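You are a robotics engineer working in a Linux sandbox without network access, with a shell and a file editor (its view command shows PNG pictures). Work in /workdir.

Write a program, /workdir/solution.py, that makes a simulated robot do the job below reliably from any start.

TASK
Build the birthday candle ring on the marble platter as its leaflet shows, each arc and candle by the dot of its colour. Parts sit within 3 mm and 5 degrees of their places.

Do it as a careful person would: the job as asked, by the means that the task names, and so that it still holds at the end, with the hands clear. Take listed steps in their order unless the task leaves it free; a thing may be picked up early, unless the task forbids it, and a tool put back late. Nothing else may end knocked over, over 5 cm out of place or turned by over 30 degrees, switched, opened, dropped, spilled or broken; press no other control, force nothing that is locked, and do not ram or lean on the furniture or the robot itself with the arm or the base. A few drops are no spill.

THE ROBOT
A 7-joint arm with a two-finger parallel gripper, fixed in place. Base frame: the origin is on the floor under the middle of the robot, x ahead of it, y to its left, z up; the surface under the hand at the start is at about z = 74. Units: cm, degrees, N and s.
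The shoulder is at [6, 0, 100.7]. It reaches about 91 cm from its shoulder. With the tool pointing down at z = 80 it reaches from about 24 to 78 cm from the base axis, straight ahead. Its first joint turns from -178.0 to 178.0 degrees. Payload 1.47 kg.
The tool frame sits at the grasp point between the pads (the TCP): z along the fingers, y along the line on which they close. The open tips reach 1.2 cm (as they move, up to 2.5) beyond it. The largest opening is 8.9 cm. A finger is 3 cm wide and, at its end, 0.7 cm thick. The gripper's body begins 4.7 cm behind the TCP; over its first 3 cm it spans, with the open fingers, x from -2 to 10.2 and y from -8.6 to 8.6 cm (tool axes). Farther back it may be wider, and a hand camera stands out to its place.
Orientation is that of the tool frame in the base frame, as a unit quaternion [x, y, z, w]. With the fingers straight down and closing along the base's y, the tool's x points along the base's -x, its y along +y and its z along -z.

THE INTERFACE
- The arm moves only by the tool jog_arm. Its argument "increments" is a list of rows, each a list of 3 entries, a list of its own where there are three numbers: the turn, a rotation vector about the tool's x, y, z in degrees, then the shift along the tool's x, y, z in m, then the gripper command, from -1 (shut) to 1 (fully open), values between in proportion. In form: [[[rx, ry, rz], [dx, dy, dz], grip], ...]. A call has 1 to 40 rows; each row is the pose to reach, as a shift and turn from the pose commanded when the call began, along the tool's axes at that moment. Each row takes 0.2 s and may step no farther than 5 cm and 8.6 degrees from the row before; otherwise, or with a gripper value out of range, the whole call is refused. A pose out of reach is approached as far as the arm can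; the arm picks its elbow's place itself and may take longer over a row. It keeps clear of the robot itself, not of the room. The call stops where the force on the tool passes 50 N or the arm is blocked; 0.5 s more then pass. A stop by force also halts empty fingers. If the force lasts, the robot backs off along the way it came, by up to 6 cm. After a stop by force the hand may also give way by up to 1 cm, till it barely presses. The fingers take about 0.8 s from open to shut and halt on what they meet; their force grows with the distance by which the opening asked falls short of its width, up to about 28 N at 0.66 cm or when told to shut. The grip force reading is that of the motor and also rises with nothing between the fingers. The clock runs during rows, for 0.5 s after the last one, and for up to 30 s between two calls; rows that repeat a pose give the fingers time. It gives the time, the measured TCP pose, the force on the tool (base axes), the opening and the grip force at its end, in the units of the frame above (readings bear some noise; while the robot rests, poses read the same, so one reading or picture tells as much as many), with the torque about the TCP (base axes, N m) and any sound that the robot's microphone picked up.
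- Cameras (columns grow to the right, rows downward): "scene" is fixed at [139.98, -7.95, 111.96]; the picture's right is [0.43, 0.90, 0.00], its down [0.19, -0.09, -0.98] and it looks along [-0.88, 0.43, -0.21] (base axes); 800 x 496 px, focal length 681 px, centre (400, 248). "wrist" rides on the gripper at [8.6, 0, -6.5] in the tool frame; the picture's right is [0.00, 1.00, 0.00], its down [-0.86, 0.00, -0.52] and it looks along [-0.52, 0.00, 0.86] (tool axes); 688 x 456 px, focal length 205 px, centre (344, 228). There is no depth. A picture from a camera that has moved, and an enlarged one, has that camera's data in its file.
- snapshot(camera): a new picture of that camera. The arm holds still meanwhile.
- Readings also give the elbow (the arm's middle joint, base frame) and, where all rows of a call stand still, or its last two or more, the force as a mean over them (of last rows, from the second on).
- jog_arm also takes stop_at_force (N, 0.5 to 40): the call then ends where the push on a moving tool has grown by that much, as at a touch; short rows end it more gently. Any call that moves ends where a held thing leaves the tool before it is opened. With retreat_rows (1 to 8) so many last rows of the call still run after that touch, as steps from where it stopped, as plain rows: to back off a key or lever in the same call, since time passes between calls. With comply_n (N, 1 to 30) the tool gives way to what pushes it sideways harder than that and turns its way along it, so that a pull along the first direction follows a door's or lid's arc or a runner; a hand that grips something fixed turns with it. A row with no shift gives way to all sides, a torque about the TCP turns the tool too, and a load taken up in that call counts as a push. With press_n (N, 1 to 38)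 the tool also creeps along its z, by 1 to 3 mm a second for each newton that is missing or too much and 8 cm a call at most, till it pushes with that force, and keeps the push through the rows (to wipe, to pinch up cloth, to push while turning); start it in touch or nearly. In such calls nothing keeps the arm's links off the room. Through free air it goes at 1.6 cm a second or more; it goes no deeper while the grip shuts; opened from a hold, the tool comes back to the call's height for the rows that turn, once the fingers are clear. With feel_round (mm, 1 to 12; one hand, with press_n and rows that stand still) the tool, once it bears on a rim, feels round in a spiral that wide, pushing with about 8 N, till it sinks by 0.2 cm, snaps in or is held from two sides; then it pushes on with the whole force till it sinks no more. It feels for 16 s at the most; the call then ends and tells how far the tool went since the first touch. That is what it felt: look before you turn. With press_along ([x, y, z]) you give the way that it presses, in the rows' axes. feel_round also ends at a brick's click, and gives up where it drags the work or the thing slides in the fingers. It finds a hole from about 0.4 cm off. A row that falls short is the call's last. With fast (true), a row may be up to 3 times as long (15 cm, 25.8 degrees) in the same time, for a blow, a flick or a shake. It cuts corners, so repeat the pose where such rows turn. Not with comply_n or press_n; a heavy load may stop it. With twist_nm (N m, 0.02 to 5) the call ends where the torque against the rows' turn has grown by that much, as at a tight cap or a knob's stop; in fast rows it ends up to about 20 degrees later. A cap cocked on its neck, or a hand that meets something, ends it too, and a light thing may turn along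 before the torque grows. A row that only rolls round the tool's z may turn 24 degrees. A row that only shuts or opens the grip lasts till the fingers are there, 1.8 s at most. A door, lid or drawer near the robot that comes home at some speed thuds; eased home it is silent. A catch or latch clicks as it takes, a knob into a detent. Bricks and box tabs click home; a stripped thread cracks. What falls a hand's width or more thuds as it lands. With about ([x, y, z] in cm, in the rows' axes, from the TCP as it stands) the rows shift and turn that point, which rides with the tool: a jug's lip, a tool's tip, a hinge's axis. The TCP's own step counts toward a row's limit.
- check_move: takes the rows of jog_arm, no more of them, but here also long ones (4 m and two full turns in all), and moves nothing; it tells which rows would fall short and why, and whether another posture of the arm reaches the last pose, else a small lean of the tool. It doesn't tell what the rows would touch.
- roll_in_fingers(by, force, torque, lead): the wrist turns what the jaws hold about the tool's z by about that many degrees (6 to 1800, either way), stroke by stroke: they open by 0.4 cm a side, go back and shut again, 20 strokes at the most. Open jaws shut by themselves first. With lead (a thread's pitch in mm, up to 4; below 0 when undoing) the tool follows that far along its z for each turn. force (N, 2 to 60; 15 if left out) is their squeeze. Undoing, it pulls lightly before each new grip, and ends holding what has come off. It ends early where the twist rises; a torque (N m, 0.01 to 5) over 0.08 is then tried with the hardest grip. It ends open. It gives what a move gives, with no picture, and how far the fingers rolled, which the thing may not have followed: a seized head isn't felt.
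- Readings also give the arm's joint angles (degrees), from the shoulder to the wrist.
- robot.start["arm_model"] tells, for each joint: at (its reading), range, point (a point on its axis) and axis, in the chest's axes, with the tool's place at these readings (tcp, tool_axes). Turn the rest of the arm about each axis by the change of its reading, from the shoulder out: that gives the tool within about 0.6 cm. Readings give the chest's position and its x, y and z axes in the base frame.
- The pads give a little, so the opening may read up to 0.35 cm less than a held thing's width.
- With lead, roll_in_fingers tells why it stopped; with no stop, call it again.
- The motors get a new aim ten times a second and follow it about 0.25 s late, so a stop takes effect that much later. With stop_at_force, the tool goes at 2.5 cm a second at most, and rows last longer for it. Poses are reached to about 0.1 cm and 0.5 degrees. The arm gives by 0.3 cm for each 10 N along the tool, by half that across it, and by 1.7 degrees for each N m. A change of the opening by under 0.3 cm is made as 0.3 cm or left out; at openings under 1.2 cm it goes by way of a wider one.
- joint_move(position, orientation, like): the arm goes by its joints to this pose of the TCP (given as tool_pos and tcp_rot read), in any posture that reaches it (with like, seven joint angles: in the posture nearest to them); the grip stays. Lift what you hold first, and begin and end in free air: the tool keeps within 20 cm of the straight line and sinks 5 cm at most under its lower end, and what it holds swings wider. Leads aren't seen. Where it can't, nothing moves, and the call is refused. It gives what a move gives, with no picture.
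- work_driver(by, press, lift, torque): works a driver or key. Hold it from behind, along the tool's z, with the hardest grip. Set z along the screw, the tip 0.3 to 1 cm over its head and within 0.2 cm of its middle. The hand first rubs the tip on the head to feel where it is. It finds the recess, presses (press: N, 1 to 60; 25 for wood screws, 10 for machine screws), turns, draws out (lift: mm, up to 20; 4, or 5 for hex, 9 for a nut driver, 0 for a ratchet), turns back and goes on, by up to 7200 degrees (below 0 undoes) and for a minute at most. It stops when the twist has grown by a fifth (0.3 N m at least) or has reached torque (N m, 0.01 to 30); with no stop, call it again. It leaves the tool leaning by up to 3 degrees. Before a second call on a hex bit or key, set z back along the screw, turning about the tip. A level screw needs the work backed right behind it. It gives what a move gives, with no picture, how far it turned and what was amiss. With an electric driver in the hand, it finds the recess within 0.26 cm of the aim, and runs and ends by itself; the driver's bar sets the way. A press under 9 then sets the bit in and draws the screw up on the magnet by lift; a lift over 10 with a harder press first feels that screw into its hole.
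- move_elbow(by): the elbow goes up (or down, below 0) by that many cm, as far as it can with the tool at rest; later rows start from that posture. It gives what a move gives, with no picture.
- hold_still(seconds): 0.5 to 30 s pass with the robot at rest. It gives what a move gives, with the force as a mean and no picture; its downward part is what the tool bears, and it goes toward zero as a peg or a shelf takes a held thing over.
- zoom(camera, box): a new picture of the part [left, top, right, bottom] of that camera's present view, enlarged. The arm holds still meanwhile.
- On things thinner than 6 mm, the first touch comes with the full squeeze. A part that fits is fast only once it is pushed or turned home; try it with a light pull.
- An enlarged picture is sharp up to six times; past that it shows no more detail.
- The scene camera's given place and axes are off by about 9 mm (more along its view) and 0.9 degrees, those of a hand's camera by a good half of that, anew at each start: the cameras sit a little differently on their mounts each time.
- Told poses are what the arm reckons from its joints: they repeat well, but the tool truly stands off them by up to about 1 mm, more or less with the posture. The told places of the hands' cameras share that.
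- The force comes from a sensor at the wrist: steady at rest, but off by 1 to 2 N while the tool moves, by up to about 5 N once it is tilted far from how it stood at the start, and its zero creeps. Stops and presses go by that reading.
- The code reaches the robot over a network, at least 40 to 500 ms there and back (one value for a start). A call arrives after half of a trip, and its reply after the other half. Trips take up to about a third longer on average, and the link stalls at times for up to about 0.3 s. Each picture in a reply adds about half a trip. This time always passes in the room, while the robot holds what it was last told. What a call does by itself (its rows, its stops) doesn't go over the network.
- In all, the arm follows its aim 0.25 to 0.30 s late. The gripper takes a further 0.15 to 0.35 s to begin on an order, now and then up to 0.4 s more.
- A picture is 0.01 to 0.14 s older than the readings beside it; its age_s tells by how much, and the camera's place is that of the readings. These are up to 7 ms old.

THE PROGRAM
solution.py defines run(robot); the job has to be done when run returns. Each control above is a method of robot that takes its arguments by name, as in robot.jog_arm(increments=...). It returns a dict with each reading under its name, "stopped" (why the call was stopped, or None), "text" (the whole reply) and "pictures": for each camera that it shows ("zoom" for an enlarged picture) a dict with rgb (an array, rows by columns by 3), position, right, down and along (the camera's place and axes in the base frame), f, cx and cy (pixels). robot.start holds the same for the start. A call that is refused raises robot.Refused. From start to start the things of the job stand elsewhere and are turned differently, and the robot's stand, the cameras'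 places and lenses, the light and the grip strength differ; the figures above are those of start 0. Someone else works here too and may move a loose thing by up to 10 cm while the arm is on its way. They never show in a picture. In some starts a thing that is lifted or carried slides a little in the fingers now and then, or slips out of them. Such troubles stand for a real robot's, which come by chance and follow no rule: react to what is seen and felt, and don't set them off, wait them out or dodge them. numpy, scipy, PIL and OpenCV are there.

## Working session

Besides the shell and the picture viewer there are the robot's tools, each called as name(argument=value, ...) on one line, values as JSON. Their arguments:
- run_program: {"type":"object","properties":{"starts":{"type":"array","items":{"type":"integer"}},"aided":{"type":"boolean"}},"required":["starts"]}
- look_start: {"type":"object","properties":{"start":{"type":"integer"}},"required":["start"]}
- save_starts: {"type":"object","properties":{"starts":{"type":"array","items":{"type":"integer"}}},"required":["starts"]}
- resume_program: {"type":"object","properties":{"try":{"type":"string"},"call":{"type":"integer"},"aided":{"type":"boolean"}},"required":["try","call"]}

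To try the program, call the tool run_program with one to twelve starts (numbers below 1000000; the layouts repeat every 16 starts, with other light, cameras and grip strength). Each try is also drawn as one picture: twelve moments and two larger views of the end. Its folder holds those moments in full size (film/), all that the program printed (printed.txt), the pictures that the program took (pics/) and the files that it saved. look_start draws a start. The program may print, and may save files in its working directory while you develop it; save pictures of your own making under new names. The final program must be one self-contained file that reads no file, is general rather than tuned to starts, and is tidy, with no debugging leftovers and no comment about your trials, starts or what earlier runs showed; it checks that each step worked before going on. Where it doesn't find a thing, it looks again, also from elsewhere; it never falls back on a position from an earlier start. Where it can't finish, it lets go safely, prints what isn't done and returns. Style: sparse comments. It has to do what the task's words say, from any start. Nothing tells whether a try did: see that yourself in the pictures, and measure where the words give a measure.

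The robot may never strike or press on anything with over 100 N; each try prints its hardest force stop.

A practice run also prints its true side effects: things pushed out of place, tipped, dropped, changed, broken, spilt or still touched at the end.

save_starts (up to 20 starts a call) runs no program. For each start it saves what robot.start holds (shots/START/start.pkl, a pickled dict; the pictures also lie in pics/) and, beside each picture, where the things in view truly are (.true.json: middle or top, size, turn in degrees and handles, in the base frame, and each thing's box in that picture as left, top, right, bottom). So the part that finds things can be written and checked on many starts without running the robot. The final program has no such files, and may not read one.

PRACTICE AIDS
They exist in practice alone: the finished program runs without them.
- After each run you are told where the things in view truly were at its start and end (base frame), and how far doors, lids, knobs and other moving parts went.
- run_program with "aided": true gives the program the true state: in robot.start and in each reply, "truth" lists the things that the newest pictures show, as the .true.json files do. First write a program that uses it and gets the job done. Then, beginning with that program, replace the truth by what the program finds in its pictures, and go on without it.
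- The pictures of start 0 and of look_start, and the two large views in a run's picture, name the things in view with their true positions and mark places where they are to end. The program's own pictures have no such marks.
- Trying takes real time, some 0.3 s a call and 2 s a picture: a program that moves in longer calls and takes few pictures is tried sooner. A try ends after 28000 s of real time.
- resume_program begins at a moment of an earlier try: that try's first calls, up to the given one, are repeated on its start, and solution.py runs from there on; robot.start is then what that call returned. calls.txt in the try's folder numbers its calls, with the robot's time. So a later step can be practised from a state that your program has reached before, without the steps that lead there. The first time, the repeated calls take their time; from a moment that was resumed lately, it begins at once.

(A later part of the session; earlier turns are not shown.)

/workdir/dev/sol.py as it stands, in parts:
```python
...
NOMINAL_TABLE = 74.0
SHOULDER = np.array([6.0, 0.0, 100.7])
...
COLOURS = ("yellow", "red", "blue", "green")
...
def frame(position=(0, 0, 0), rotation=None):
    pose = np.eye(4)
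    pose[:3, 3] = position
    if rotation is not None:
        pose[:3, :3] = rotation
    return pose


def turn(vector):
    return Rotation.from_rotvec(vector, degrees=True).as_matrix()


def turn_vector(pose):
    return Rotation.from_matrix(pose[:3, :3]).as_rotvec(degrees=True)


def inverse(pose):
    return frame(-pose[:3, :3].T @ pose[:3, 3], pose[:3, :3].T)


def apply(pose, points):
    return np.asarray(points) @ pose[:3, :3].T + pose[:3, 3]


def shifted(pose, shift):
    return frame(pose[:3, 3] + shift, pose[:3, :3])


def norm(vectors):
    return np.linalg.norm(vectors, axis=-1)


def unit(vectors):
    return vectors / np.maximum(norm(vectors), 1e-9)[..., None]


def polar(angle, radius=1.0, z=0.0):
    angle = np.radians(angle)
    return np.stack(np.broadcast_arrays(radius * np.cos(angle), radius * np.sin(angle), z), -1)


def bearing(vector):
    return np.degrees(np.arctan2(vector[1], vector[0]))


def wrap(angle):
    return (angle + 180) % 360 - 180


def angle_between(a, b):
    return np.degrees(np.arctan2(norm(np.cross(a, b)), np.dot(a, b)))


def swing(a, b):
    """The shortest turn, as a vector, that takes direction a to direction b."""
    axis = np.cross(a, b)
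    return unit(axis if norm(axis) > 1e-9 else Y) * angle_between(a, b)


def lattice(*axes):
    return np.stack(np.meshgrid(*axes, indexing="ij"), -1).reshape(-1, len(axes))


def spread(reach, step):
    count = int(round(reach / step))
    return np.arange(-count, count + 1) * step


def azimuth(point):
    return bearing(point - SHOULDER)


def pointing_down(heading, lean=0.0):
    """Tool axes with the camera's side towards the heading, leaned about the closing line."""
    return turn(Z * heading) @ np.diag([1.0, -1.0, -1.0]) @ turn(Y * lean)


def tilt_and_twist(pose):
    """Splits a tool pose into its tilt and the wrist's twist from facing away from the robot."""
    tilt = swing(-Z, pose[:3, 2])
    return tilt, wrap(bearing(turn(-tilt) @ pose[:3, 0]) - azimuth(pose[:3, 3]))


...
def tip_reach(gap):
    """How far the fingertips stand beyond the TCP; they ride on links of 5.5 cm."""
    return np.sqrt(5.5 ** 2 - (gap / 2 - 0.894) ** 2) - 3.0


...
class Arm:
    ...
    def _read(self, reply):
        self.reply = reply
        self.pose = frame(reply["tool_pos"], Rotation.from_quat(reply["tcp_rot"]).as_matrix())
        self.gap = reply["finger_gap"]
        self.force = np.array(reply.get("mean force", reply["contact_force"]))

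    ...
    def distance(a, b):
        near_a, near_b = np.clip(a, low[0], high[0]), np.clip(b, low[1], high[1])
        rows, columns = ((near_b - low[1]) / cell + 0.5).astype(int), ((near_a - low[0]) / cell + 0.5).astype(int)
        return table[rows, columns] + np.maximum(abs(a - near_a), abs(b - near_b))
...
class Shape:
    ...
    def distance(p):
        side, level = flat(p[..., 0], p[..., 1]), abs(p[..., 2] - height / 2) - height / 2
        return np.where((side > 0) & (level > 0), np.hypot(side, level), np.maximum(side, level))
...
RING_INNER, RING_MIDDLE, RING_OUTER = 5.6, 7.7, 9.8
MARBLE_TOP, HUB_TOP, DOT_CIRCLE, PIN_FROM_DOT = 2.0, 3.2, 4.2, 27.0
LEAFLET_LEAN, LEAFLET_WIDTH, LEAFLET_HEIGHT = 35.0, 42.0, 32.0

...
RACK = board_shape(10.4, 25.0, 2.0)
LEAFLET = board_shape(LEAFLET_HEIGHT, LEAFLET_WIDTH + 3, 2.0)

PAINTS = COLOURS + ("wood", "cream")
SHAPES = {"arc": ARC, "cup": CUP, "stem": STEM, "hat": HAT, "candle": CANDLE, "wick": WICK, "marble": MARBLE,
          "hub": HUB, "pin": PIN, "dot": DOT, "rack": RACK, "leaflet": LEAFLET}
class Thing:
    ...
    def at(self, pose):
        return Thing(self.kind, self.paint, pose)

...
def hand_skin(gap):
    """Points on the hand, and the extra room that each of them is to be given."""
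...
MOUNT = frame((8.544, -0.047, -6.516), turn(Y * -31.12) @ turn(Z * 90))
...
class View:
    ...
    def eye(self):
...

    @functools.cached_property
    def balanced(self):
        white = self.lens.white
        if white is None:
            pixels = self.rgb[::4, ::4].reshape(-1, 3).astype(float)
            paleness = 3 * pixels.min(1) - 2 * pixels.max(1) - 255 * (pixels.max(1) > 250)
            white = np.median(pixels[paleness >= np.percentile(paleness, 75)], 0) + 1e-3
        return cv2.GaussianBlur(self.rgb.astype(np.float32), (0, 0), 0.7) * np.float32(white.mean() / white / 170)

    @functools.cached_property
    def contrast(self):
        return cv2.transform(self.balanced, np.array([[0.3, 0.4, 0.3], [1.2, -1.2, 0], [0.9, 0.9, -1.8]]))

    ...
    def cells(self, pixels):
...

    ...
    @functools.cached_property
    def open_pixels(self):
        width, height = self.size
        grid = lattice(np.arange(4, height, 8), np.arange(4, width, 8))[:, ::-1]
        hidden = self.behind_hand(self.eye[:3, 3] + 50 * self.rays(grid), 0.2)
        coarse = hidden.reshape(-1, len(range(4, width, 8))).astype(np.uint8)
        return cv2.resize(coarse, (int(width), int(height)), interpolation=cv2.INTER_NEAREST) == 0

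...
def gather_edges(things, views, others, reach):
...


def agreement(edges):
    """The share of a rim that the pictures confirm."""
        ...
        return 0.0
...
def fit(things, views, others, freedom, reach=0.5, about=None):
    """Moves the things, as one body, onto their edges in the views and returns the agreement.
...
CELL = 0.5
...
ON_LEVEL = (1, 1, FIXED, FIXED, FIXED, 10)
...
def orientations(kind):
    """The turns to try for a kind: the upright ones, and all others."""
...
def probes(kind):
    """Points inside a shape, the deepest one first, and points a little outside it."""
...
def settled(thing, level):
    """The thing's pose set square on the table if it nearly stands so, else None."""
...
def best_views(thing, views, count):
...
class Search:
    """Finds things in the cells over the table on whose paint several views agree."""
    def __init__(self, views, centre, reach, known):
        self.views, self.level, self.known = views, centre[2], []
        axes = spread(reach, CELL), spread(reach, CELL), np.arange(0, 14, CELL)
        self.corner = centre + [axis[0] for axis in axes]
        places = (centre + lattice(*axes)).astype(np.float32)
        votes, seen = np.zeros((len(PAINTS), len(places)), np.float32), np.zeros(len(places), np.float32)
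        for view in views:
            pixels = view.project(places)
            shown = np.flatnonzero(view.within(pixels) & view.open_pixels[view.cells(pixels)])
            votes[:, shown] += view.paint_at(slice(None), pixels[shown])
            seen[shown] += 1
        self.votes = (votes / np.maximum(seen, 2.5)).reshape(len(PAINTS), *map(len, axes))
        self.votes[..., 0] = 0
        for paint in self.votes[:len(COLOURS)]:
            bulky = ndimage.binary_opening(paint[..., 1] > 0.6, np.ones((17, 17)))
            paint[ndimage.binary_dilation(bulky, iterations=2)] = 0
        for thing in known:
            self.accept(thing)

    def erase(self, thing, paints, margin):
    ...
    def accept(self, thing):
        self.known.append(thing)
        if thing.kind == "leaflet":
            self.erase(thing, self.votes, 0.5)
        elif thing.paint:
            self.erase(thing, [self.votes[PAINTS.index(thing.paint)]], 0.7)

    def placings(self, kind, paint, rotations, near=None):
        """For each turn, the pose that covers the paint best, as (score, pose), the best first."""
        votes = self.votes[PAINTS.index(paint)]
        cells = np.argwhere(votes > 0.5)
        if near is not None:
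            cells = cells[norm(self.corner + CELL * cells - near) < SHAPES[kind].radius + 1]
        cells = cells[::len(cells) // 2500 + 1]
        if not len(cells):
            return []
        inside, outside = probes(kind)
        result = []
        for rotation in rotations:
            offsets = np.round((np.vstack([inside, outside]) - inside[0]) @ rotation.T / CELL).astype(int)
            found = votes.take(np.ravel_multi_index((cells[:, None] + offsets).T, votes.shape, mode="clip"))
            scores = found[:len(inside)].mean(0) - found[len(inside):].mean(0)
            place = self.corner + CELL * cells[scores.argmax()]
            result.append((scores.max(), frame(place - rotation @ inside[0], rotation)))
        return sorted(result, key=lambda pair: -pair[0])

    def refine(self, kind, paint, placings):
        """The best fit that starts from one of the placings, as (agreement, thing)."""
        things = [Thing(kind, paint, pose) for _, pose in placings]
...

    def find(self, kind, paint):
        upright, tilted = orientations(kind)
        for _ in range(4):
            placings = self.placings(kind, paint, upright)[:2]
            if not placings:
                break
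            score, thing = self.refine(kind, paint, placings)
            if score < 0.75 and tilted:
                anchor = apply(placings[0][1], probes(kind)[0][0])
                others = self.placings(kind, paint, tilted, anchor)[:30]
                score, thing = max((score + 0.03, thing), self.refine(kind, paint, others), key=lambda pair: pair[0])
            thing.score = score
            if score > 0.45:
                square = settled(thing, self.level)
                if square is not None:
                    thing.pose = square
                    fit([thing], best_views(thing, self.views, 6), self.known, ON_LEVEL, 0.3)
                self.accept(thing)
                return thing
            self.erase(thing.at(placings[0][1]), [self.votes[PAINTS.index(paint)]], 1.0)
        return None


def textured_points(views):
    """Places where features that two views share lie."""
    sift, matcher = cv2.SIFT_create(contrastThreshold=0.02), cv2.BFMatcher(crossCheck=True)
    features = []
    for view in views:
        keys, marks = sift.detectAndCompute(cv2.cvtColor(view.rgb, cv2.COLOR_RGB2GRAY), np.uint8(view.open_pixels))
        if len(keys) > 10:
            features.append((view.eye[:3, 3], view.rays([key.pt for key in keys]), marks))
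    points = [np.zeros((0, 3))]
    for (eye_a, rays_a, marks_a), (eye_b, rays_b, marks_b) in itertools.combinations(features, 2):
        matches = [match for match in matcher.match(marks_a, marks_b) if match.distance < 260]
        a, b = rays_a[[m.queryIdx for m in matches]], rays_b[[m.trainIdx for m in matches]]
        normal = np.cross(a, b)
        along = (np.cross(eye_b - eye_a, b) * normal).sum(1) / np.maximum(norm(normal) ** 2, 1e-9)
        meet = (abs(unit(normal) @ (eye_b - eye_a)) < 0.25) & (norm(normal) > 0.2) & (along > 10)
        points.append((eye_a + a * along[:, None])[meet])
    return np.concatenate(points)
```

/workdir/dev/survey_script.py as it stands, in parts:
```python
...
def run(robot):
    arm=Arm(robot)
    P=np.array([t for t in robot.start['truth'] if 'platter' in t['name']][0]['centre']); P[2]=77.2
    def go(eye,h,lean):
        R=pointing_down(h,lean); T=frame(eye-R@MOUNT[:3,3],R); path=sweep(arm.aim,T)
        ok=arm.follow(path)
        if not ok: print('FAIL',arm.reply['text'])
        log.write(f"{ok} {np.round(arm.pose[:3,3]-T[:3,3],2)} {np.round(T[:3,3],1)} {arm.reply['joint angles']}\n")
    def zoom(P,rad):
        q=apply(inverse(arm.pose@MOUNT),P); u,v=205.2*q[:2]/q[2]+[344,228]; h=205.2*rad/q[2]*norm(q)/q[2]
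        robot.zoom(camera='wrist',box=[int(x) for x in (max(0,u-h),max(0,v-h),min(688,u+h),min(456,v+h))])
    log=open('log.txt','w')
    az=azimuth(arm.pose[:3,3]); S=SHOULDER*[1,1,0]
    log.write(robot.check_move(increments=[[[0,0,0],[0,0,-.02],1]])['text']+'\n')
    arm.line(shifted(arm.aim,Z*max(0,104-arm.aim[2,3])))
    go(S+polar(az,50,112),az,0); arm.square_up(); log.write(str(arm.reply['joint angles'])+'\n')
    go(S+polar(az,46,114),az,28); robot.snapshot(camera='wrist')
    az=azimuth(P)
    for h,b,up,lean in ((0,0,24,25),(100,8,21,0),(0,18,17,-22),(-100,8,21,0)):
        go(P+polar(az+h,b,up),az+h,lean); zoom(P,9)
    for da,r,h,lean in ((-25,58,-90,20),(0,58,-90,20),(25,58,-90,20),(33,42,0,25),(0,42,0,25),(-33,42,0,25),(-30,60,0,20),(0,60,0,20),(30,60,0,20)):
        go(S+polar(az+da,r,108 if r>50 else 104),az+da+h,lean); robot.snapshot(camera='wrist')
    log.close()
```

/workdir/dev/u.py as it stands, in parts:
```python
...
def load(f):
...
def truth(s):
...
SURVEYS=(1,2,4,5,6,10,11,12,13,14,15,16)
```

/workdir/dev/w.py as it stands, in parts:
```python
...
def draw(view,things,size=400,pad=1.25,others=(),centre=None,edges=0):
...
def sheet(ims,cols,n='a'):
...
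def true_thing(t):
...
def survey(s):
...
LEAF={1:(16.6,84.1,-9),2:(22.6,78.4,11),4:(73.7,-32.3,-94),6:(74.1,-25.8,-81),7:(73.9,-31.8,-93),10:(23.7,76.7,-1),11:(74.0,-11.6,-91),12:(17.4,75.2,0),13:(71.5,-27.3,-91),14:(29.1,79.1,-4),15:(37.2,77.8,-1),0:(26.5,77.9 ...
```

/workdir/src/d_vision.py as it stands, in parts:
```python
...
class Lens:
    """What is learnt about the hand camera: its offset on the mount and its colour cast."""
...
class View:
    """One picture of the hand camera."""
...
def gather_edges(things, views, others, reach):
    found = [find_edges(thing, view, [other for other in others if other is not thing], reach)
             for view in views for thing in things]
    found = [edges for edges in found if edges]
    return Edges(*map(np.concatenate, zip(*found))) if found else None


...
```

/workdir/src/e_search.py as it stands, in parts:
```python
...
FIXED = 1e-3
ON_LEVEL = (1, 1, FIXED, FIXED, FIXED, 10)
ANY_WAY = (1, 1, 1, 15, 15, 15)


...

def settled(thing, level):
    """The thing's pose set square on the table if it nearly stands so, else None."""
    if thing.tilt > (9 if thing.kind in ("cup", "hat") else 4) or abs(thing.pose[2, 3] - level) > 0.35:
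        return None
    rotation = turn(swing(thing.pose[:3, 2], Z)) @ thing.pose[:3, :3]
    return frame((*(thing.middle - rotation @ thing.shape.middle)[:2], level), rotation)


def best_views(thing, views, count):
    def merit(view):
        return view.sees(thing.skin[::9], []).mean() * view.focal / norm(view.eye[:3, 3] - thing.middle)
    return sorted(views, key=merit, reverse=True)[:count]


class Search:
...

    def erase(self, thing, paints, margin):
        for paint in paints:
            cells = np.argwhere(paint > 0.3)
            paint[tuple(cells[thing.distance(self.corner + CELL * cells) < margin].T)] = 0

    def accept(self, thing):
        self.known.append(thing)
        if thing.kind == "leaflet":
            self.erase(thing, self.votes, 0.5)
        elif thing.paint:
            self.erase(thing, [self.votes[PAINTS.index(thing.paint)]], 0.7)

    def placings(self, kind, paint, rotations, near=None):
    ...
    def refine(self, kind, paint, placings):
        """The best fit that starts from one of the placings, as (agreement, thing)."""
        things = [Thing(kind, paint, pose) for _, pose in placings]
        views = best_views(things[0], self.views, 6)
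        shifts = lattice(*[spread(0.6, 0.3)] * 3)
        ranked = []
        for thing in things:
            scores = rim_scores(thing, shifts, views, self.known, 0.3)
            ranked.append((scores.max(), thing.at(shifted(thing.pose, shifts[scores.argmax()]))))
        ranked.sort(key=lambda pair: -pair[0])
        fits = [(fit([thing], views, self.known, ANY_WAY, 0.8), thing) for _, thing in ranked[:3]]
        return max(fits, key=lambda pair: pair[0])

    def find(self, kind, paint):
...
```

View /workdir/v/b.png

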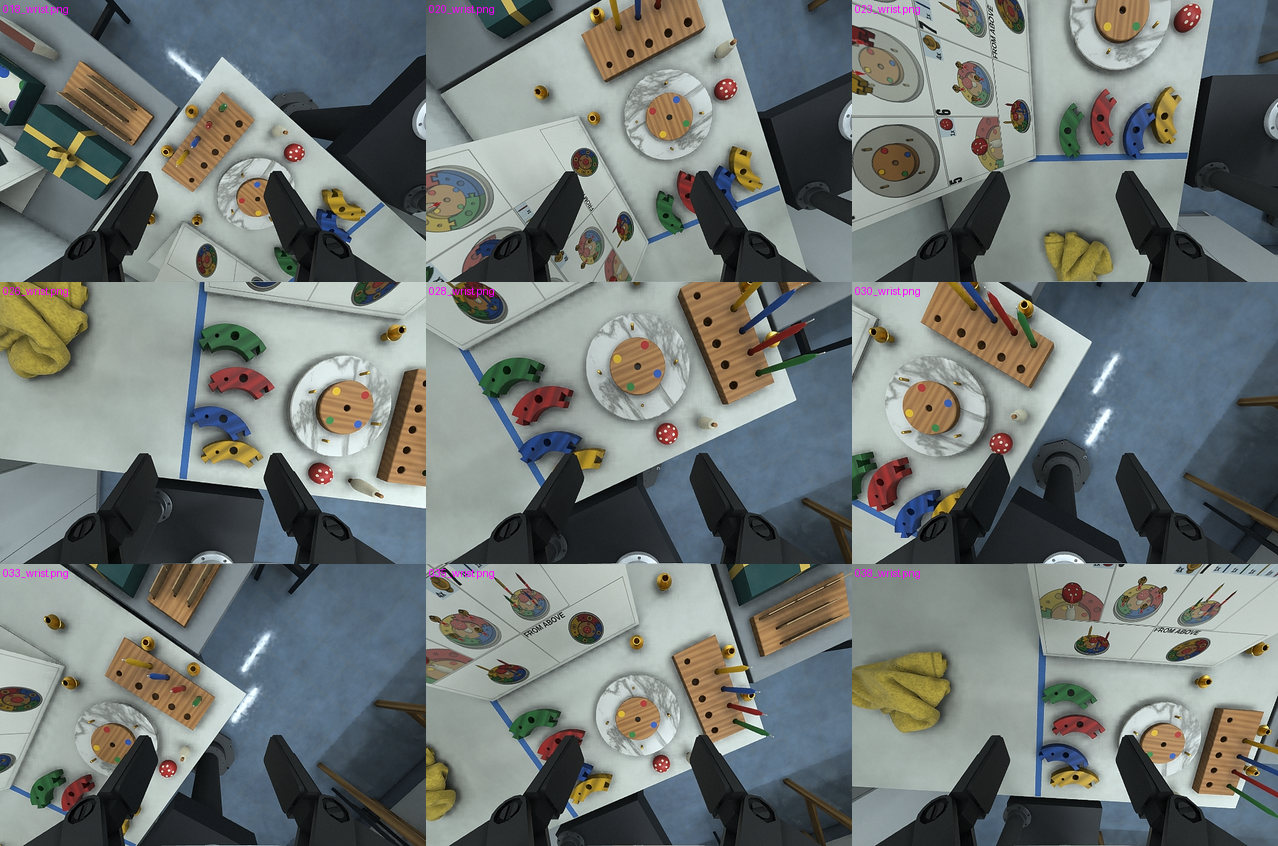

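```bash
cd /workdir && python3 - <<'E'
p='src/c_shapes.py'; s=open(p).read()
s=s.replace("= 35.0, 42.0, 32.0","= 30.0, 42.0, 30.6").replace("LEAFLET_WIDTH + 3, 2.0","LEAFLET_WIDTH + 4, 2.0")
open(p,'w').write(s)
p='src/e_search.py'; s=open(p).read()
s=s.replace('''        self.votes[..., 0] = 0
''','''        self.votes[..., 0] = 0
        self.floor = np.zeros(self.votes.shape[1:3])
''')
s=s.replace('''        elif thing.paint:
            self.erase(thing, [self.votes[PAINTS.index(thing.paint)]], 0.7)
''','''        elif thing.paint:
            self.erase(thing, [self.votes[PAINTS.index(thing.paint)]], 0.7)
        if thing.kind in ("rack", "marble", "hub", "arc", "stem"):
            columns = self.corner + CELL * lattice(*map(np.arange, self.floor.shape), [0])
            under = thing.distance(columns + Z * (thing.middle[2] - self.level)).reshape(self.floor.shape) < 1
            self.floor[under] = np.maximum(self.floor[under], thing.skin[:, 2].max() - self.level)
''')
s=s.replace('''        cells = cells[::len(cells) // 2500 + 1]
        if not len(cells):
            return []
        inside, outside = probes(kind)
        result = []
        for rotation in rotations:
            offsets = np.round((np.vstack([inside, outside]) - inside[0]) @ rotation.T / CELL).astype(int)
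            found = votes.take(np.ravel_multi_index((cells[:, None] + offsets).T, votes.shape, mode="clip"))
            scores = found[:len(inside)].mean(0) - found[len(inside):].mean(0)
            place = self.corner + CELL * cells[scores.argmax()]
''','''        inside, outside = probes(kind)
        result = []
        for rotation in rotations:
            foot = CELL * cells[:, 2] + ((SHAPES[kind].skin - inside[0]) @ rotation[2]).min()
            resting = cells[(foot > -0.7) & (foot < self.floor[cells[:, 0], cells[:, 1]] + 0.7)]
            if not len(resting):
                continue
            offsets = np.round((np.vstack([inside, outside]) - inside[0]) @ rotation.T / CELL).astype(int)
            found = votes.take(np.ravel_multi_index((resting[:, None] + offsets).T, votes.shape, mode="clip"))
            scores = found[:len(inside)].mean(0) - found[len(inside):].mean(0)
            place = self.corner + CELL * resting[scores.argmax()]
''')
old=s[s.index("    def find(self, kind"):s.index("def textured_points")]
new='''    def rests(self, thing):
        skin = thing.skin
        gap = min([skin[:, 2].min() - self.level] + [other.distance(skin).min() for other in self.known])
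        return gap < 0.4 and skin[:, 2].min() > self.level - 0.4

    def candidate(self, kind, paint):
        """The best fit at the likeliest place that is left, as (agreement, thing), or None."""
        upright, tilted = orientations(kind)
        placings = self.placings(kind, paint, upright)[:2]
        fits = [self.refine(kind, paint, placings)] if placings else []
        if not fits or fits[0][0] < 0.72 or fits[0][1].tilt > 15:
            near = apply(placings[0][1], probes(kind)[0][0]) if placings and kind == "cup" else None
            others = self.placings(kind, paint, tilted, near)[:48 if kind == "cup" else 20]
            fits += [self.refine(kind, paint, others)] if others else []
            placings = sorted(placings + others, key=lambda pair: -pair[0])
        if not fits:
            return None
        self.erase(Thing(kind, paint, placings[0][1]), [self.votes[PAINTS.index(paint)]], 0.6)
        return max([(score * self.rests(thing), thing) for score, thing in fits], key=lambda pair: pair[0])

    def find(self, kind, paint):
        untouched = self.votes[PAINTS.index(paint)].copy()
        best, thing = 0.45, None
        for _ in range(5):
            found = self.candidate(kind, paint)
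            if found and found[0] > best:
                best, thing = found
            if not found or best > 0.68:
                break
        self.votes[PAINTS.index(paint)] = untouched
        if thing is None:
            return None
        square = settled(thing, self.level)
        if square is not None:
            thing.pose = square
            fit([thing], best_views(thing, self.views, 6), self.known, ON_LEVEL, 0.3)
        log("found", thing, best)
        self.accept(thing)
        return thing


'''
s=s.replace(old,new)
s+='''def find_leaflet(views, centre):
    """The leaning leaflet, from the plane in which most of the printed features lie, or None."""
    points = textured_points(views) - centre
    points = points[(abs(points[:, 2] - 15) < 12) & (abs(norm(points[:, :2]) - 38) < 26)]
    most, best = 11, None
    for yaw in range(360):
        rotation = turn(Z * yaw) @ turn(Y * (LEAFLET_LEAN - 90))
        local = points @ rotation
        local = local[np.argsort(local[:, 2])]
        counts = np.searchsorted(local[:, 2], local[:, 2] + 0.7) - np.arange(len(local))
        if len(local) and counts.max() > most:
            most, best = counts.max(), (rotation, local[counts.argmax():][:counts.max()])
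    if best is None:
        return None
    rotation, local = best
    face = rotation @ (0, np.percentile(local[:, 1], (1, 99)).mean(), np.median(local[:, 2]))
    face += rotation[:, 0] * (LEAFLET_HEIGHT / 2 - face[2] / rotation[2, 0])
    log("leaflet", most, centre + face, bearing(rotation[:, 0]) - 90, np.ptp(np.percentile(local[:, 1], (1, 99))))
    return Thing("leaflet", None, frame(centre + face - 1.8 * rotation[:, 2], rotation))


'''
open(p,'w').write(s)
E
cat > src/f_plan.py <<'E'
# ---------------------------------------------------------------- planning

# width: between the pads; height: of the place that is gripped; lowest: of the fingertips; depth: of the joint.
Handling = collections.namedtuple("Handling", "width height lowest depth")
HANDLING = {"arc": Handling(4.39, 1.7, 1.3, 2.0), "stem": Handling(2.8, 1.88, 1.25, 1.1),
            "hat": Handling(4.98, 0.8, 0.16, 0.9), "cup": Handling(1.6, 2.45, 1.84, 1.3),
            "candle": Handling(1.2, 6.5, 4.9, 2.3)}
# hold: the tool's pose in the part's frame.
Plan = collections.namedtuple("Plan", "cost hold opening target put")


class World:
    """What is known of the things on the table."""

    def __init__(self):
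        self.platter, self.fixtures, self.loose = [], [], []
        self.dot_angles, self.seated = {}, {}

    def set_platter(self, pose, angles):
        self.dot_angles = dict(zip(COLOURS, angles))
        self.platter = [Thing("marble", None, pose), Thing("hub", "wood", pose)]
        for colour, angle in self.dot_angles.items():
            self.platter += [Thing("dot", colour, pose @ frame(polar(angle, DOT_CIRCLE, HUB_TOP))),
                             Thing("pin", "yellow", pose @ frame(polar(angle + PIN_FROM_DOT, RING_MIDDLE, MARBLE_TOP)))]

    @property
    def centre(self):
        return self.platter[0].pose[:3, 3]

    @property
    def level(self):
        return self.centre[2] if self.platter else NOMINAL_TABLE

    @property
    def built(self):
        return self.platter + list(self.seated.values())

    @property
    def things(self):
        return self.built + self.fixtures + self.loose

    def seat(self, step):
        """Where the leaflet wants the part of a step, which is a kind and the colour of its dot."""
        kind, colour = step
        angle = self.dot_angles.get(colour, 0)
        place = {"arc": Z * MARBLE_TOP, "stem": Z * 2.1, "hat": Z * 7.1,
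                 "cup": polar(angle, RING_MIDDLE, 2.7), "candle": polar(angle, RING_MIDDLE, 3.1)}[kind]
        return self.platter[0].pose @ frame(place, turn(Z * (angle - 45)))

    def room(self, points, extra=0.0, skip=None):
        """The least distance, up to 3 cm, from the points to a thing."""
        least, extra = 3.0, np.broadcast_to(extra, len(points))
        low, high = points.min(0), points.max(0)
        things = [thing for thing in self.things if thing is not skip]
        for thing in things + [Thing("wick", None, thing.pose) for thing in things if thing.kind == "candle"]:
            middle, radius = thing.middle, thing.shape.radius + 3.7
            if norm(middle - np.clip(middle, low, high)) < radius:
                least = min(least, (thing.distance(points) - extra).min())
        return least

    def hand_room(self, pose, gap, skip=None):
        """The room that the hand and wrist have to the things, and to the table."""
        points, extra = hand_skin(round(gap, 1))
        points = np.vstack([apply(pose, points), wrist(pose) + WRIST_SKIN])
        extra = np.concatenate([extra, np.zeros(len(WRIST_SKIN))])
        return self.room(points, extra, skip), (points[:, 2] - extra).min() - self.level


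WRIST_SKIN = 7.5 * unit(lattice(*[np.linspace(-1, 1, 4)] * 3))


def wrist(pose):
    outward = turn(swing(-Z, pose[:3, 2])) @ polar(azimuth(pose[:3, 3]))
    return pose[:3, 3] - 24.7 * pose[:3, 2] - 7.6 * outward


def effort(pose, centre):
    """How awkward a pose of the tool is; infinite where the arm cannot take it."""
    tilt, twist = tilt_and_twist(pose)
    stretch = norm(wrist(pose) - SHOULDER)
    if norm(tilt) > 68 or abs(twist) > 150 or not 19 < stretch < 63.3:
        return np.inf
    overhang = max(0.0, norm((apply(pose, MOUNT[:3, 3]) - centre)[:2]) - 30)
    return (norm(tilt) / 30) ** 2 + (twist / 130) ** 4 + (twist / 200) ** 2 + max(0, stretch - 60) / 3 + overhang / 4


@functools.lru_cache(maxsize=None)
def holds(kind):
    """Ways to hold a kind, as (cost, pose of the tool in the part's frame), the cheapest first."""
    handling, result = HANDLING[kind], []
    tip, spare = tip_reach(handling.width), handling.height - handling.lowest
    if kind == "arc":
        for angle, side, lean in itertools.product(range(22, 76, 6), (90, -90), (0, 7, -7, 14, -14)):
            tips = polar(angle, 7.6, handling.lowest + 1.5 * np.sin(np.radians(abs(lean))))
            result.append((((angle - 46) / 25) ** 2 + abs(lean) / 2,
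                           frame(tips, pointing_down(angle + side, lean)) @ frame(-Z * tip)))
    else:
        for lean, inset in itertools.product(range(-108, 109, 12), (2.6, 1.5, 0.9, 0.6, 0.43)):
            sine, cosine = np.sin(np.radians(abs(lean))), np.cos(np.radians(lean))
            deepest = min(1.5, (spare - inset * sine) / max(cosine, 0.01))
            for depth in {depth for depth in (deepest, 0.8, 0.35) if 0.34 < depth <= deepest}:
                contact = np.array([np.copysign(1, lean) * (inset - 1.5), 0, tip - depth])
                result.append((0.4 / min(inset, 3 - inset) + 0.6 / depth,
                               frame(Z * handling.height, pointing_down(0, lean)) @ frame(-contact)))
    return sorted(result, key=lambda pair: pair[0])


def spins(kind, pose):
    """Turns about its own axis that leave a part as it is; they include those that set its y level."""
    if kind == "arc":
        return [np.eye(4)]
    return [frame(rotation=turn(Z * (bearing(pose[2, :2]) + angle))) for angle in range(0, 360, 15)]


def tightness(world, pose, thing, openings):
    """The cost of coming straight down to the pose with the best of the openings, and that opening."""
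    best = np.inf, openings[0]
    for opening in openings:
        room, over_table = world.hand_room(pose, opening, thing)
        if over_table < 0.06:
            break
        if room > 0:
            room = min([room] + [world.hand_room(shifted(pose, Z * rise), opening, thing)[0] for rise in (2, 5)])
        room = min(room, (opening - HANDLING[thing.kind].width) / 2)
        if room > -0.1:
            best = min(best, (12 * max(0.0, 0.7 - room) ** 2 + 40 * max(0.0, 0.15 - room), opening))
        if room > 0.45:
            break
    return best


def best_poses(world, poses, thing, openings, count):
    """The cheapest of the poses, as (cost, index, opening)."""
    ranked = []
    for cost, index in sorted((effort(pose, world.centre), index) for index, pose in enumerate(poses)):
        if cost == np.inf or len(ranked) >= count and cost > ranked[0][0]:
            break
        extra, opening = tightness(world, poses[index], thing, openings)
        if extra < np.inf:
            ranked = sorted(ranked + [(cost + extra, index, opening)])
    return ranked[:count]


def ways_to_put(world, thing, hold, targets, count=3):
    """The cheapest ways to bring a held part to one of the targets, as (cost, target's key, tool pose)."""
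    options = [(key, pose @ spin @ hold) for key, pose in targets.items() for spin in spins(thing.kind, pose)]
    ranked = best_poses(world, [pose for _, pose in options], thing, [HANDLING[thing.kind].width + 0.8], count)
    return [(cost, *options[index]) for cost, index, _ in ranked]


def plans(world, thing, targets):
    """Ways to take the thing to one of the targets, the cheapest first."""
    openings = HANDLING[thing.kind].width + np.array([1.5, 0.9, 0.6, 0.4])
    turns, rough = spins(thing.kind, thing.pose), []
    for cost, hold in holds(thing.kind):
        picks = [thing.pose @ spin @ hold for spin in turns]
        tilts = [min(angle_between(pose[:3, 2], -Z) for pose in poses) for poses in
                 (picks, [pose @ spin @ hold for pose in list(targets.values())[:1] for spin in spins(thing.kind, pose)])]
        rough.append((cost + (tilts[0] / 30) ** 2 + (tilts[1] / 30) ** 2, cost, hold, picks))
    result, usable = [], 0
    for _, cost, hold, picks in sorted(rough, key=lambda entry: entry[0]):
        takes = best_poses(world, picks, thing, openings, 3)
        puts = ways_to_put(world, thing, hold, targets) if takes else []
        result += [Plan(cost + take_cost + put_cost, turns[index] @ hold, opening, key, put)
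                   for (take_cost, index, opening), (put_cost, key, put) in itertools.product(takes, puts)]
        usable += bool(puts)
        if usable >= (18 if thing.kind == "arc" else 4):
            break
    return sorted(result, key=lambda plan: plan.cost)


E
cat > dev/z_dev.py <<'E'


import time as _time, pickle as _pickle
_LOG = None
_EVENTS = []
_COUNT = [0]
def _show(x):
    if isinstance(x, Thing):
        return f"<{x.paint} {x.kind} {_show(x.pose[:3, 3])} t{x.tilt:.1f} b{bearing(x.pose[:3, 2] if x.kind != 'arc' else x.pose[:3, 0]):.0f}>"
    if isinstance(x, np.ndarray) and x.shape == (4, 4):
        return _show(x[:3, 3]) + "r" + str(np.round(turn_vector(x), 1).tolist()).replace(" ", "")
    if isinstance(x, np.ndarray):
        return str(np.round(x, 2).tolist()).replace(" ", "")
    if isinstance(x, (float, np.floating)):
        return f"{x:.2f}"
    return str(x)
def log(*a):
    line = " ".join(map(_show, a))
    if _LOG:
        _LOG.write(f"[{_COUNT[0]} {_time.process_time():.0f}s] {line}\n"); _LOG.flush()
    elif VERBOSE[0]:
        print(line)
VERBOSE = [False]
def keep(name, **k):
    def pack(v):
        if isinstance(v, View):
            d = {a: b for a, b in v.__dict__.items() if a not in ("balanced", "contrast", "paints", "open_pixels", "rgb", "lens")}
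            return ("view", d, cv2.imencode(".png", v.rgb)[1], dict(v.lens.__dict__))
        if isinstance(v, Thing):
            return ("thing", v.kind, v.paint, v.pose.copy())
        if isinstance(v, list):
            return [pack(x) for x in v]
        return v
    if _LOG:
        _EVENTS.append((name, _COUNT[0], {a: pack(b) for a, b in k.items()}))
if "run" in globals():
    _run = run
    class _Robot:
        def __init__(self, r):
            self.r = r; self.start = r.start; self.Refused = r.Refused; self.truth = None
        def __getattr__(self, n):
            def call(**k):
                _COUNT[0] += 1
                reply = getattr(self.r, n)(**k)
                if reply.get("stopped"):
                    log("STOP", reply["stopped"], np.array(reply["contact_force"]))
                if n in ("zoom", "snapshot"):
                    self.truth = reply.get("truth")
                return reply
            return call
    def run(robot):
        global _LOG
        _LOG = open("log.txt", "w")
        try:
            _run(_Robot(robot))
        finally:
            _pickle.dump(_EVENTS, open("events.pkl", "wb"))
E
cat > build.sh <<'E'
#!/bin/sh
# ./build.sh: with logging; ./build.sh final: without
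cd /workdir; cat src/*.py dev/z_dev.py > dev/sol.py
if [ "$1" = final ]; then cat src/*.py | grep -vE '^\s*(log|keep)\(' > solution.py; else cp dev/sol.py solution.py; fi
E
./build.sh; cd dev; export OMP_NUM_THREADS=1 OPENBLAS_NUM_THREADS=1; cat > t7.py <<'E'
from w import *
import sys,sol
for s in map(int,sys.argv[1:]) if sys.argv[1:] else SURVEYS:
    V,P,K=survey(s); t0=time.time(); lf=find_leaflet(V,P[:3,3]); S=Search(V,P[:3,3],45,K+[lf]*bool(lf)); o=[]
    if lf and s%16 in LEAF:
        x,y,a=LEAF[s%16]; o.append(str(apply(inverse(frame((x,y,74),turn(Z*a))),lf.pose[:3,3]).round(1)[:2])+f'{wrap(bearing(lf.pose[:3,0])-90-a):.0f}')
    TT=[(true_thing(t),t) for t in truth(s) if true_thing(t)]; sc=[0]
    sol.log=lambda *a: sc.append(a[-1])
    for kind,paint in [('rack','wood')]+[('arc',c) for c in COLOURS]+[('hat','red')]+[('candle',c) for c in COLOURS]+[('cup','yellow')]*4+[('stem','cream')]:
        t=S.find(kind,paint)
        if t is None: o.append(f'{kind}:NONE'); continue
        c=[(norm(np.array(d['centre'])-t.middle-.4*t.pose[:3,2]*(kind=='candle')),d['tilt']) for x,d in TT if x.kind==kind and x.paint==paint]
        e,tl=min(c) if c else (0,0)
        o.append(f'{kind[:2]}{sc[-1]*100:.0f}'+(f'(e{e:.2f})' if e>.3 else '')+(f'(t{t.tilt:.0f}/{tl})' if t.tilt>3 or tl else ''))
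    print(s,*o,f'{time.time()-t0:.1f}s',flush=True)
    pickle.dump([(t.kind,t.paint,t.pose) for t in S.known],open(f'/tmp/known{s}.pkl','wb'))
E
python3 t7.py 1 2 4 5 6 10 > /tmp/a & python3 t7.py 11 12 13 14 15 16; wait; cat /tmp/a
```

```text
11 [-3.  -0.9]1 ra89 ar92 ar93 ar94 ar95 ha90 ca91 ca87 ca95 ca85(e1.72)(t180/0) cu88 cu88 cu92 cu90 st83 10.9s
12 [ 0.5 -1.2]2 ra86 ar84 ar87 ar91 ar94 ha89 ca83 ca85 ca84 ca84 cu85 cu88 cu84 cu89 st78 13.6s
13 [-4.4 -0.9]-1 ra84 ar89 ar91 ar94 ar94 ha89 ca87 ca89 ca92 ca86 cu91 cu89 cu86 cu88 st85(t75/75) 11.0s
14 ra92 ar82 ar85 ar90 ar93 ha91 ca91 ca94 ca96 ca87 cu89 cu91 cu92 cu93 st83 9.0s
15 [-35.3 -40.1]156 ra91 arc:NONE ar86 ar95(t5/0) ar94 ha89 ca85 ca86 ca91 ca83 cu85(t65/65) cu88 cu90 cu93 st82 16.3s
16 [-5.2 -0.8]0 ra90 ar72 ar76 ar80 ar89 ha80 ca82(e0.66) ca83 ca90(e0.66) ca82(e0.65) cu79 cu81 cu78 cu69(e21.69)(t91/0) st80 11.9s
1 ra94 ar84 ar88 ar83 ar92 ha86 ca85(e0.64) ca88 ca94 ca85 cu91 cu91 cu86 cu86 st82 9.2s
2 [-3.9 -0.8]0 ra92 ar75 ar82 ar87 ar93 ha49(e22.16)(t27/0) ca85(e0.62) ca89 ca93 ca82 cu85 cu82 cu88 cu84 st80 13.3s
4 [-5.  -0.8]0 ra92 ar90 ar91 ar90 ar93 ha88 ca89 ca87 ca93 ca87 cu90 cu87 cu85 cu85(t6/0) st82 9.3s
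5 ra92 ar87 ar88 ar86 ar94 ha87 ca89 ca90 ca94 ca88 cu87(t62/62) cu87 cu86 cu85(e21.63)(t153/0) st86 11.2s
6 [-5.1 -0.9]0 ra83 ar91 ar88 ar88 ar91 ha87 ca87 ca84 ca93 ca87 cu86 cu87 cu90 cu85 st82 11.8s
10 [-3.8 -0.8]0 ra88 ar78 ar80 ar86 ar91 ha84 ca86 ca86 ca92 ca84 cu86 cu88 cu87 cu89 st81 10.1s
```

```bash
cd /workdir && python3 - <<'E'
p='src/e_search.py'; s=open(p).read()
old=s[s.index("def settled("):s.index("def best_views")]
new='''def settle(thing, level):
    """Sets a thing that nearly stands on a known surface squarely on it; returns the freedom that it has there."""
    height = min(FOOT_HEIGHTS.get(thing.kind, (0.0,)), key=lambda h: abs(level + h - thing.pose[2, 3]))
    rise = level + height - thing.pose[2, 3]
    if thing.kind == "candle" and thing.tilt < 25 and abs(rise) < 1.2:
        thing.pose = shifted(thing.pose, thing.pose[:3, 2] * rise)
        return IN_HOLE
    if thing.tilt > (9 if thing.kind in ("cup", "hat") else 4) or abs(rise) > 0.3:
        return ANY_WAY
    rotation = turn(swing(thing.pose[:3, 2], Z)) @ thing.pose[:3, :3]
    thing.pose = frame((*(thing.middle - rotation @ thing.shape.middle)[:2], level + height), rotation)
    return ON_LEVEL


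def fit_at_rest(thing, views, others, level, reach=0.3):
    freedom = settle(thing, level)
    return fit([thing], views, others, freedom, reach, frame(thing.pose[:3, 3]) if freedom is IN_HOLE else None)


def turned_over(thing):
    return thing.at(thing.pose @ frame(2 * thing.shape.middle, turn(Y * 180)))


'''
s=s.replace(old,new)
s=s.replace('''ANY_WAY = (1, 1, 1, 15, 15, 15)
''','''IN_HOLE = (1, 1, FIXED, 10, 10, FIXED)
ANY_WAY = (1, 1, 1, 15, 15, 15)
FOOT_HEIGHTS = {"cup": (0.0, 0.7, 2.0), "stem": (0.0, 0.9), "hat": (0.0, 2.0), "candle": (0.6, 3.1)}
''')
s=s.replace('''    def erase(self, thing, paints, margin):
        for paint in paints:
            cells = np.argwhere(paint > 0.3)
            paint[tuple(cells[thing.distance(self.corner + CELL * cells) < margin].T)] = 0
''','''    def erase(self, thing):
        """Clears the paint of a thing, or all that is on and behind the leaflet."""
        for name, paint in zip(PAINTS, self.votes):
            if name == thing.paint or thing.kind == "leaflet":
                cells = np.argwhere(paint > 0.3)
                local = apply(inverse(thing.pose), self.corner + CELL * cells)
                if thing.kind == "leaflet":
                    local[:, 2] = np.maximum(local[:, 2] - 0.5, 0)
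                paint[tuple(cells[thing.shape.distance(local) < 0.7].T)] = 0
''')
s=s.replace('''        if thing.kind == "leaflet":
            self.erase(thing, self.votes, 0.5)
        elif thing.paint:
            self.erase(thing, [self.votes[PAINTS.index(thing.paint)]], 0.7)
''','''        self.erase(thing)
''')
s=s.replace("self.erase(Thing(kind, paint, placings[0][1]), [self.votes[PAINTS.index(paint)]], 0.6)","self.erase(Thing(kind, paint, placings[0][1]))")
s=s.replace('''        fits = [(fit([thing], views, self.known, ANY_WAY, 0.8), thing) for _, thing in ranked[:3]]
        return max(fits, key=lambda pair: pair[0])
''','''        fits = []
        for _, thing in ranked[:3]:
            score = fit([thing], views, self.known, ANY_WAY, 0.8)
            witnesses = sum(agreement(gather_edges([thing], [view], self.known, 0.1)) > 0.4 for view in views)
            fits.append((score * self.rests(thing) * min(1, witnesses / 3) + 0.08 * (thing.tilt < 20), thing))
        return max(fits, key=lambda pair: pair[0])
''')
s=s.replace("return max([(score * self.rests(thing), thing) for score, thing in fits], key=lambda pair: pair[0])","return max(fits, key=lambda pair: pair[0])")
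s=s.replace("fits[0][0] < 0.72 or","fits[0][0] < 0.78 or").replace("best, thing = 0.45, None","best, thing = 0.55, None").replace("best > 0.68","best > 0.75")
old=s[s.index("        square = settled("):s.index('        log("found"')]
s=s.replace(old,"        fit_at_rest(thing, best_views(thing, self.views, 6), self.known, self.level)\n")
s=s.replace('''    points = textured_points(views) - centre
''','''    points = np.unique(np.round((textured_points(views) - centre) / 0.2), axis=0) * 0.2
''').replace("    for yaw in range(360):\n        rotation = turn(Z * yaw) @ turn(Y * (LEAF","    for yaw in azimuth(centre) + spread(75, 1):\n        rotation = turn(Z * yaw) @ turn(Y * (LEAF")
open(p,'w').write(s)
E
./build.sh; cd dev; export OMP_NUM_THREADS=1 OPENBLAS_NUM_THREADS=1; python3 t7.py 1 2 4 5 6 10 > /tmp/a & python3 t7.py 11 12 13 14 15 16; wait; cat /tmp/a; ls ../runs/006_start3; tail -c 300 ../runs/006_start3/printed.txt
```

```text
11 [-3.3 -1. ]0 ra97 ar100 ar101 ar102 ar103 ha98 ca99 ca95 ca103 ca93 cu96 cu96 cu100 cu98 st91 11.1s
12 [ 0.4 -1.2]2 ra94 ar92 ar95 ar99 ar102 ha97 ca91 ca93 ca92 ca92 cu93 cu96 cu92 cu97 st86 14.2s
13 [-4.5 -0.8]0 ra92 ar97 ar99 ar102 ar102 ha97 ca95 ca97 ca100 ca94 cu99 cu97 cu94 cu96 st83(t75/75) 11.7s
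14 ra100 ar90 ar93 ar98 ar101 ha99 ca99 ca102 ca104 ca95 cu97 cu99 cu100 cu101 st91 9.0s
15 ra99 ar86 ar93 ar95 ar102 ha97 ca93 ca94 ca99 ca91 cu85(t65/65) cu96 cu98 cu101 st90 10.0s
16 [-5.1 -0.9]-0 ra98 ar80 ar84 ar88 ar97 ha88 ca90 ca91 ca98 ca90 cu87 cu89 cu86 cu96 st88 10.7s
1 ra102 ar92 ar96 ar91 ar100 ha94 ca93 ca96 ca102 ca93 cu99 cu99 cu94 cu94 st90 9.5s
2 [-3.9 -0.8]-0 ra100 ar83 ar90 ar95 ar101 ha94 ca93 ca97 ca101 ca90 cu93 cu90 cu96 cu92 st88 10.2s
4 [-5.  -0.8]1 ra100 ar98 ar99 ar98 ar101 ha96 ca97 ca95 ca101 ca95 cu98 cu95 cu93 cu93 st90 9.9s
5 ra100 ar95 ar96 ar94 ar102 ha95 ca97 ca98 ca102 ca96 cu87(t63/62) cu95 cu93 cu85(e21.73)(t159/0) st94 11.7s
6 [-6.  -0.9]-0 ra91 ar99 ar96 ar96 ar99 ha95 ca95 ca92 ca101 ca95 cu94 cu95 cu99 cu93 st90 11.4s
10 [-4.3 -0.8]-0 ra96 ar86 ar88 ar94 ar99 ha92 ca94 ca94 ca100 ca92 cu94 cu96 cu95 cu97 st89 10.1s
calls.txt
d.pkl
film
film.png
pics
printed.txt
solution.py
no -100
no -90
[0.007 0.005 0.013 0.009]
```

```bash
cd /workdir/dev; cat > t10.py <<'E'
from w import *
V,P,K=survey(5); T=[Thing(*x) for x in pickle.load(open('/tmp/known5.pkl','rb'))]
t=[t for t in T if t.kind=='cup'][-1]; print(t.pose,[x['centre'] for x in truth(5) if 'cup' in x['name']])
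sheet([draw(v,[t],200,2.5) for v in best_views(t,V,6)],6)
E
python3 t10.py
```

```text
[[-0.463  0.868  0.182 24.858]
 [ 0.808  0.497 -0.317 57.703]
 [-0.365  0.    -0.931 77.442]
 [ 0.     0.     0.     1.   ]] [[42.1, 31.7, 75.4], [52.8, 32.7, 75.3], [44.7, 47.9, 76.0], [54.5, 47.3, 75.4]]
```

View /workdir/v/a.png

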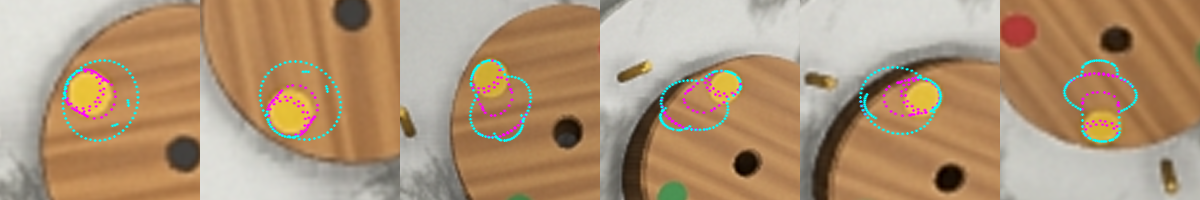

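```bash
cd /workdir && python3 - <<'E'
p='src/e_search.py'; s=open(p).read()
old=s[s.index("    def rests("):s.index("    def candidate")]
new='''    def rests(self, thing):
        """Whether the thing touches the table or another thing, without being sunk into one."""
        skin = thing.skin
        gaps = [skin[:, 2].min() - self.level]
        for other in self.known:
            in_hole = other.kind == "leaflet" or other.kind == "rack" and thing.tilt < 25 and gaps[0] > 0.1
            gaps.append(max(other.distance(skin).min(), 0 if in_hole else -1))
        return abs(min(gaps)) < 0.4 or thing.kind == "candle" and thing.tilt < 25 and abs(gaps[0]) < 1
 
'''.replace("\n \n","\n\n")
s=s.replace(old,new)
open(p,'w').write(s)
p='src/d_vision.py'; s=open(p).read()
s=s.replace("for view in views for thing in things]","for view in views for thing in things if thing.paint]")
open(p,'w').write(s)
E
./build.sh; cd dev; python3 t7.py 5; python3 - <<'E'
from w import *
for s in range(0,16,3):
    d=pickle.load(open(f'../shots/{s}/start.pkl','rb')); p=d['pictures']['wrist']; v=View(p,Lens(),8.9)
    T=frame(d['tool_pos'],Rotation.from_quat(d['tcp_rot']).as_matrix()); m=inverse(MOUNT)@inverse(T)@v.told; q=d['pictures']['scene']
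    print(s,m[:3,3],turn_vector(m),p['f'],d['chest position'],d['tcp_rot'],np.array(q['position']),round(q['f']))
print(d.keys())
E
cd ..; python3 mont.py v/a.png 4 0.5 shots/{0,1,2,4,5,6,7,8,11,12,13,15}/pics/000_scene.png
```

```text
5 ra100 ar95 ar96 ar94 ar102 ha95 ca97 ca98 ca102 ca96 cu87(t63/62) cu95 cu93 cu97 st94 10.2s
0 [-0.    -0.012 -0.012] [ 0.03  -0.01  -0.003] 205.2 [-0.0, 0.0, 100.72] [0.001, 1.0, 0.0, 0.0] [139.98  -7.95 111.96] 681
3 [-0.005 -0.005  0.016] [-0.03   0.087 -0.032] 205.2 [0.01, -0.01, 100.7] [-0.003, 1.0, -0.001, 0.0] [ 85.6   -8.23 111.52] 681
6 [ 0.01   0.006 -0.001] [ 0.043 -0.007  0.022] 205.2 [-0.0, 0.01, 100.69] [0.0, 1.0, 0.001, 0.0] [  38.03 -113.61  118.33] 661
9 [-0.    -0.006  0.012] [-0.159 -0.021  0.034] 205.2 [0.0, 0.01, 100.68] [0.001, 1.0, 0.0, -0.001] [100.19  11.5  119.92] 681
12 [-0.     0.009  0.012] [-0.016  0.054 -0.081] 205.2 [-0.01, 0.02, 100.68] [0.001, 1.0, 0.0, 0.0] [ 99.1    0.63 114.87] 681
15 [ 0.017 -0.027  0.014] [-0.031 -0.017  0.039] 205.2 [0.01, 0.0, 100.7] [0.0, 1.0, 0.0, 0.0] [140.28   1.58 136.87] 681
dict_keys(['stopped', 'text', 'clock', 'tool_pos', 'tcp_rot', 'contact_force', 'torque', 'finger_gap', 'gripper_force', 'joint angles', 'elbow', 'chest position', 'chest axes', 'pictures', 'arm_model'])
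```

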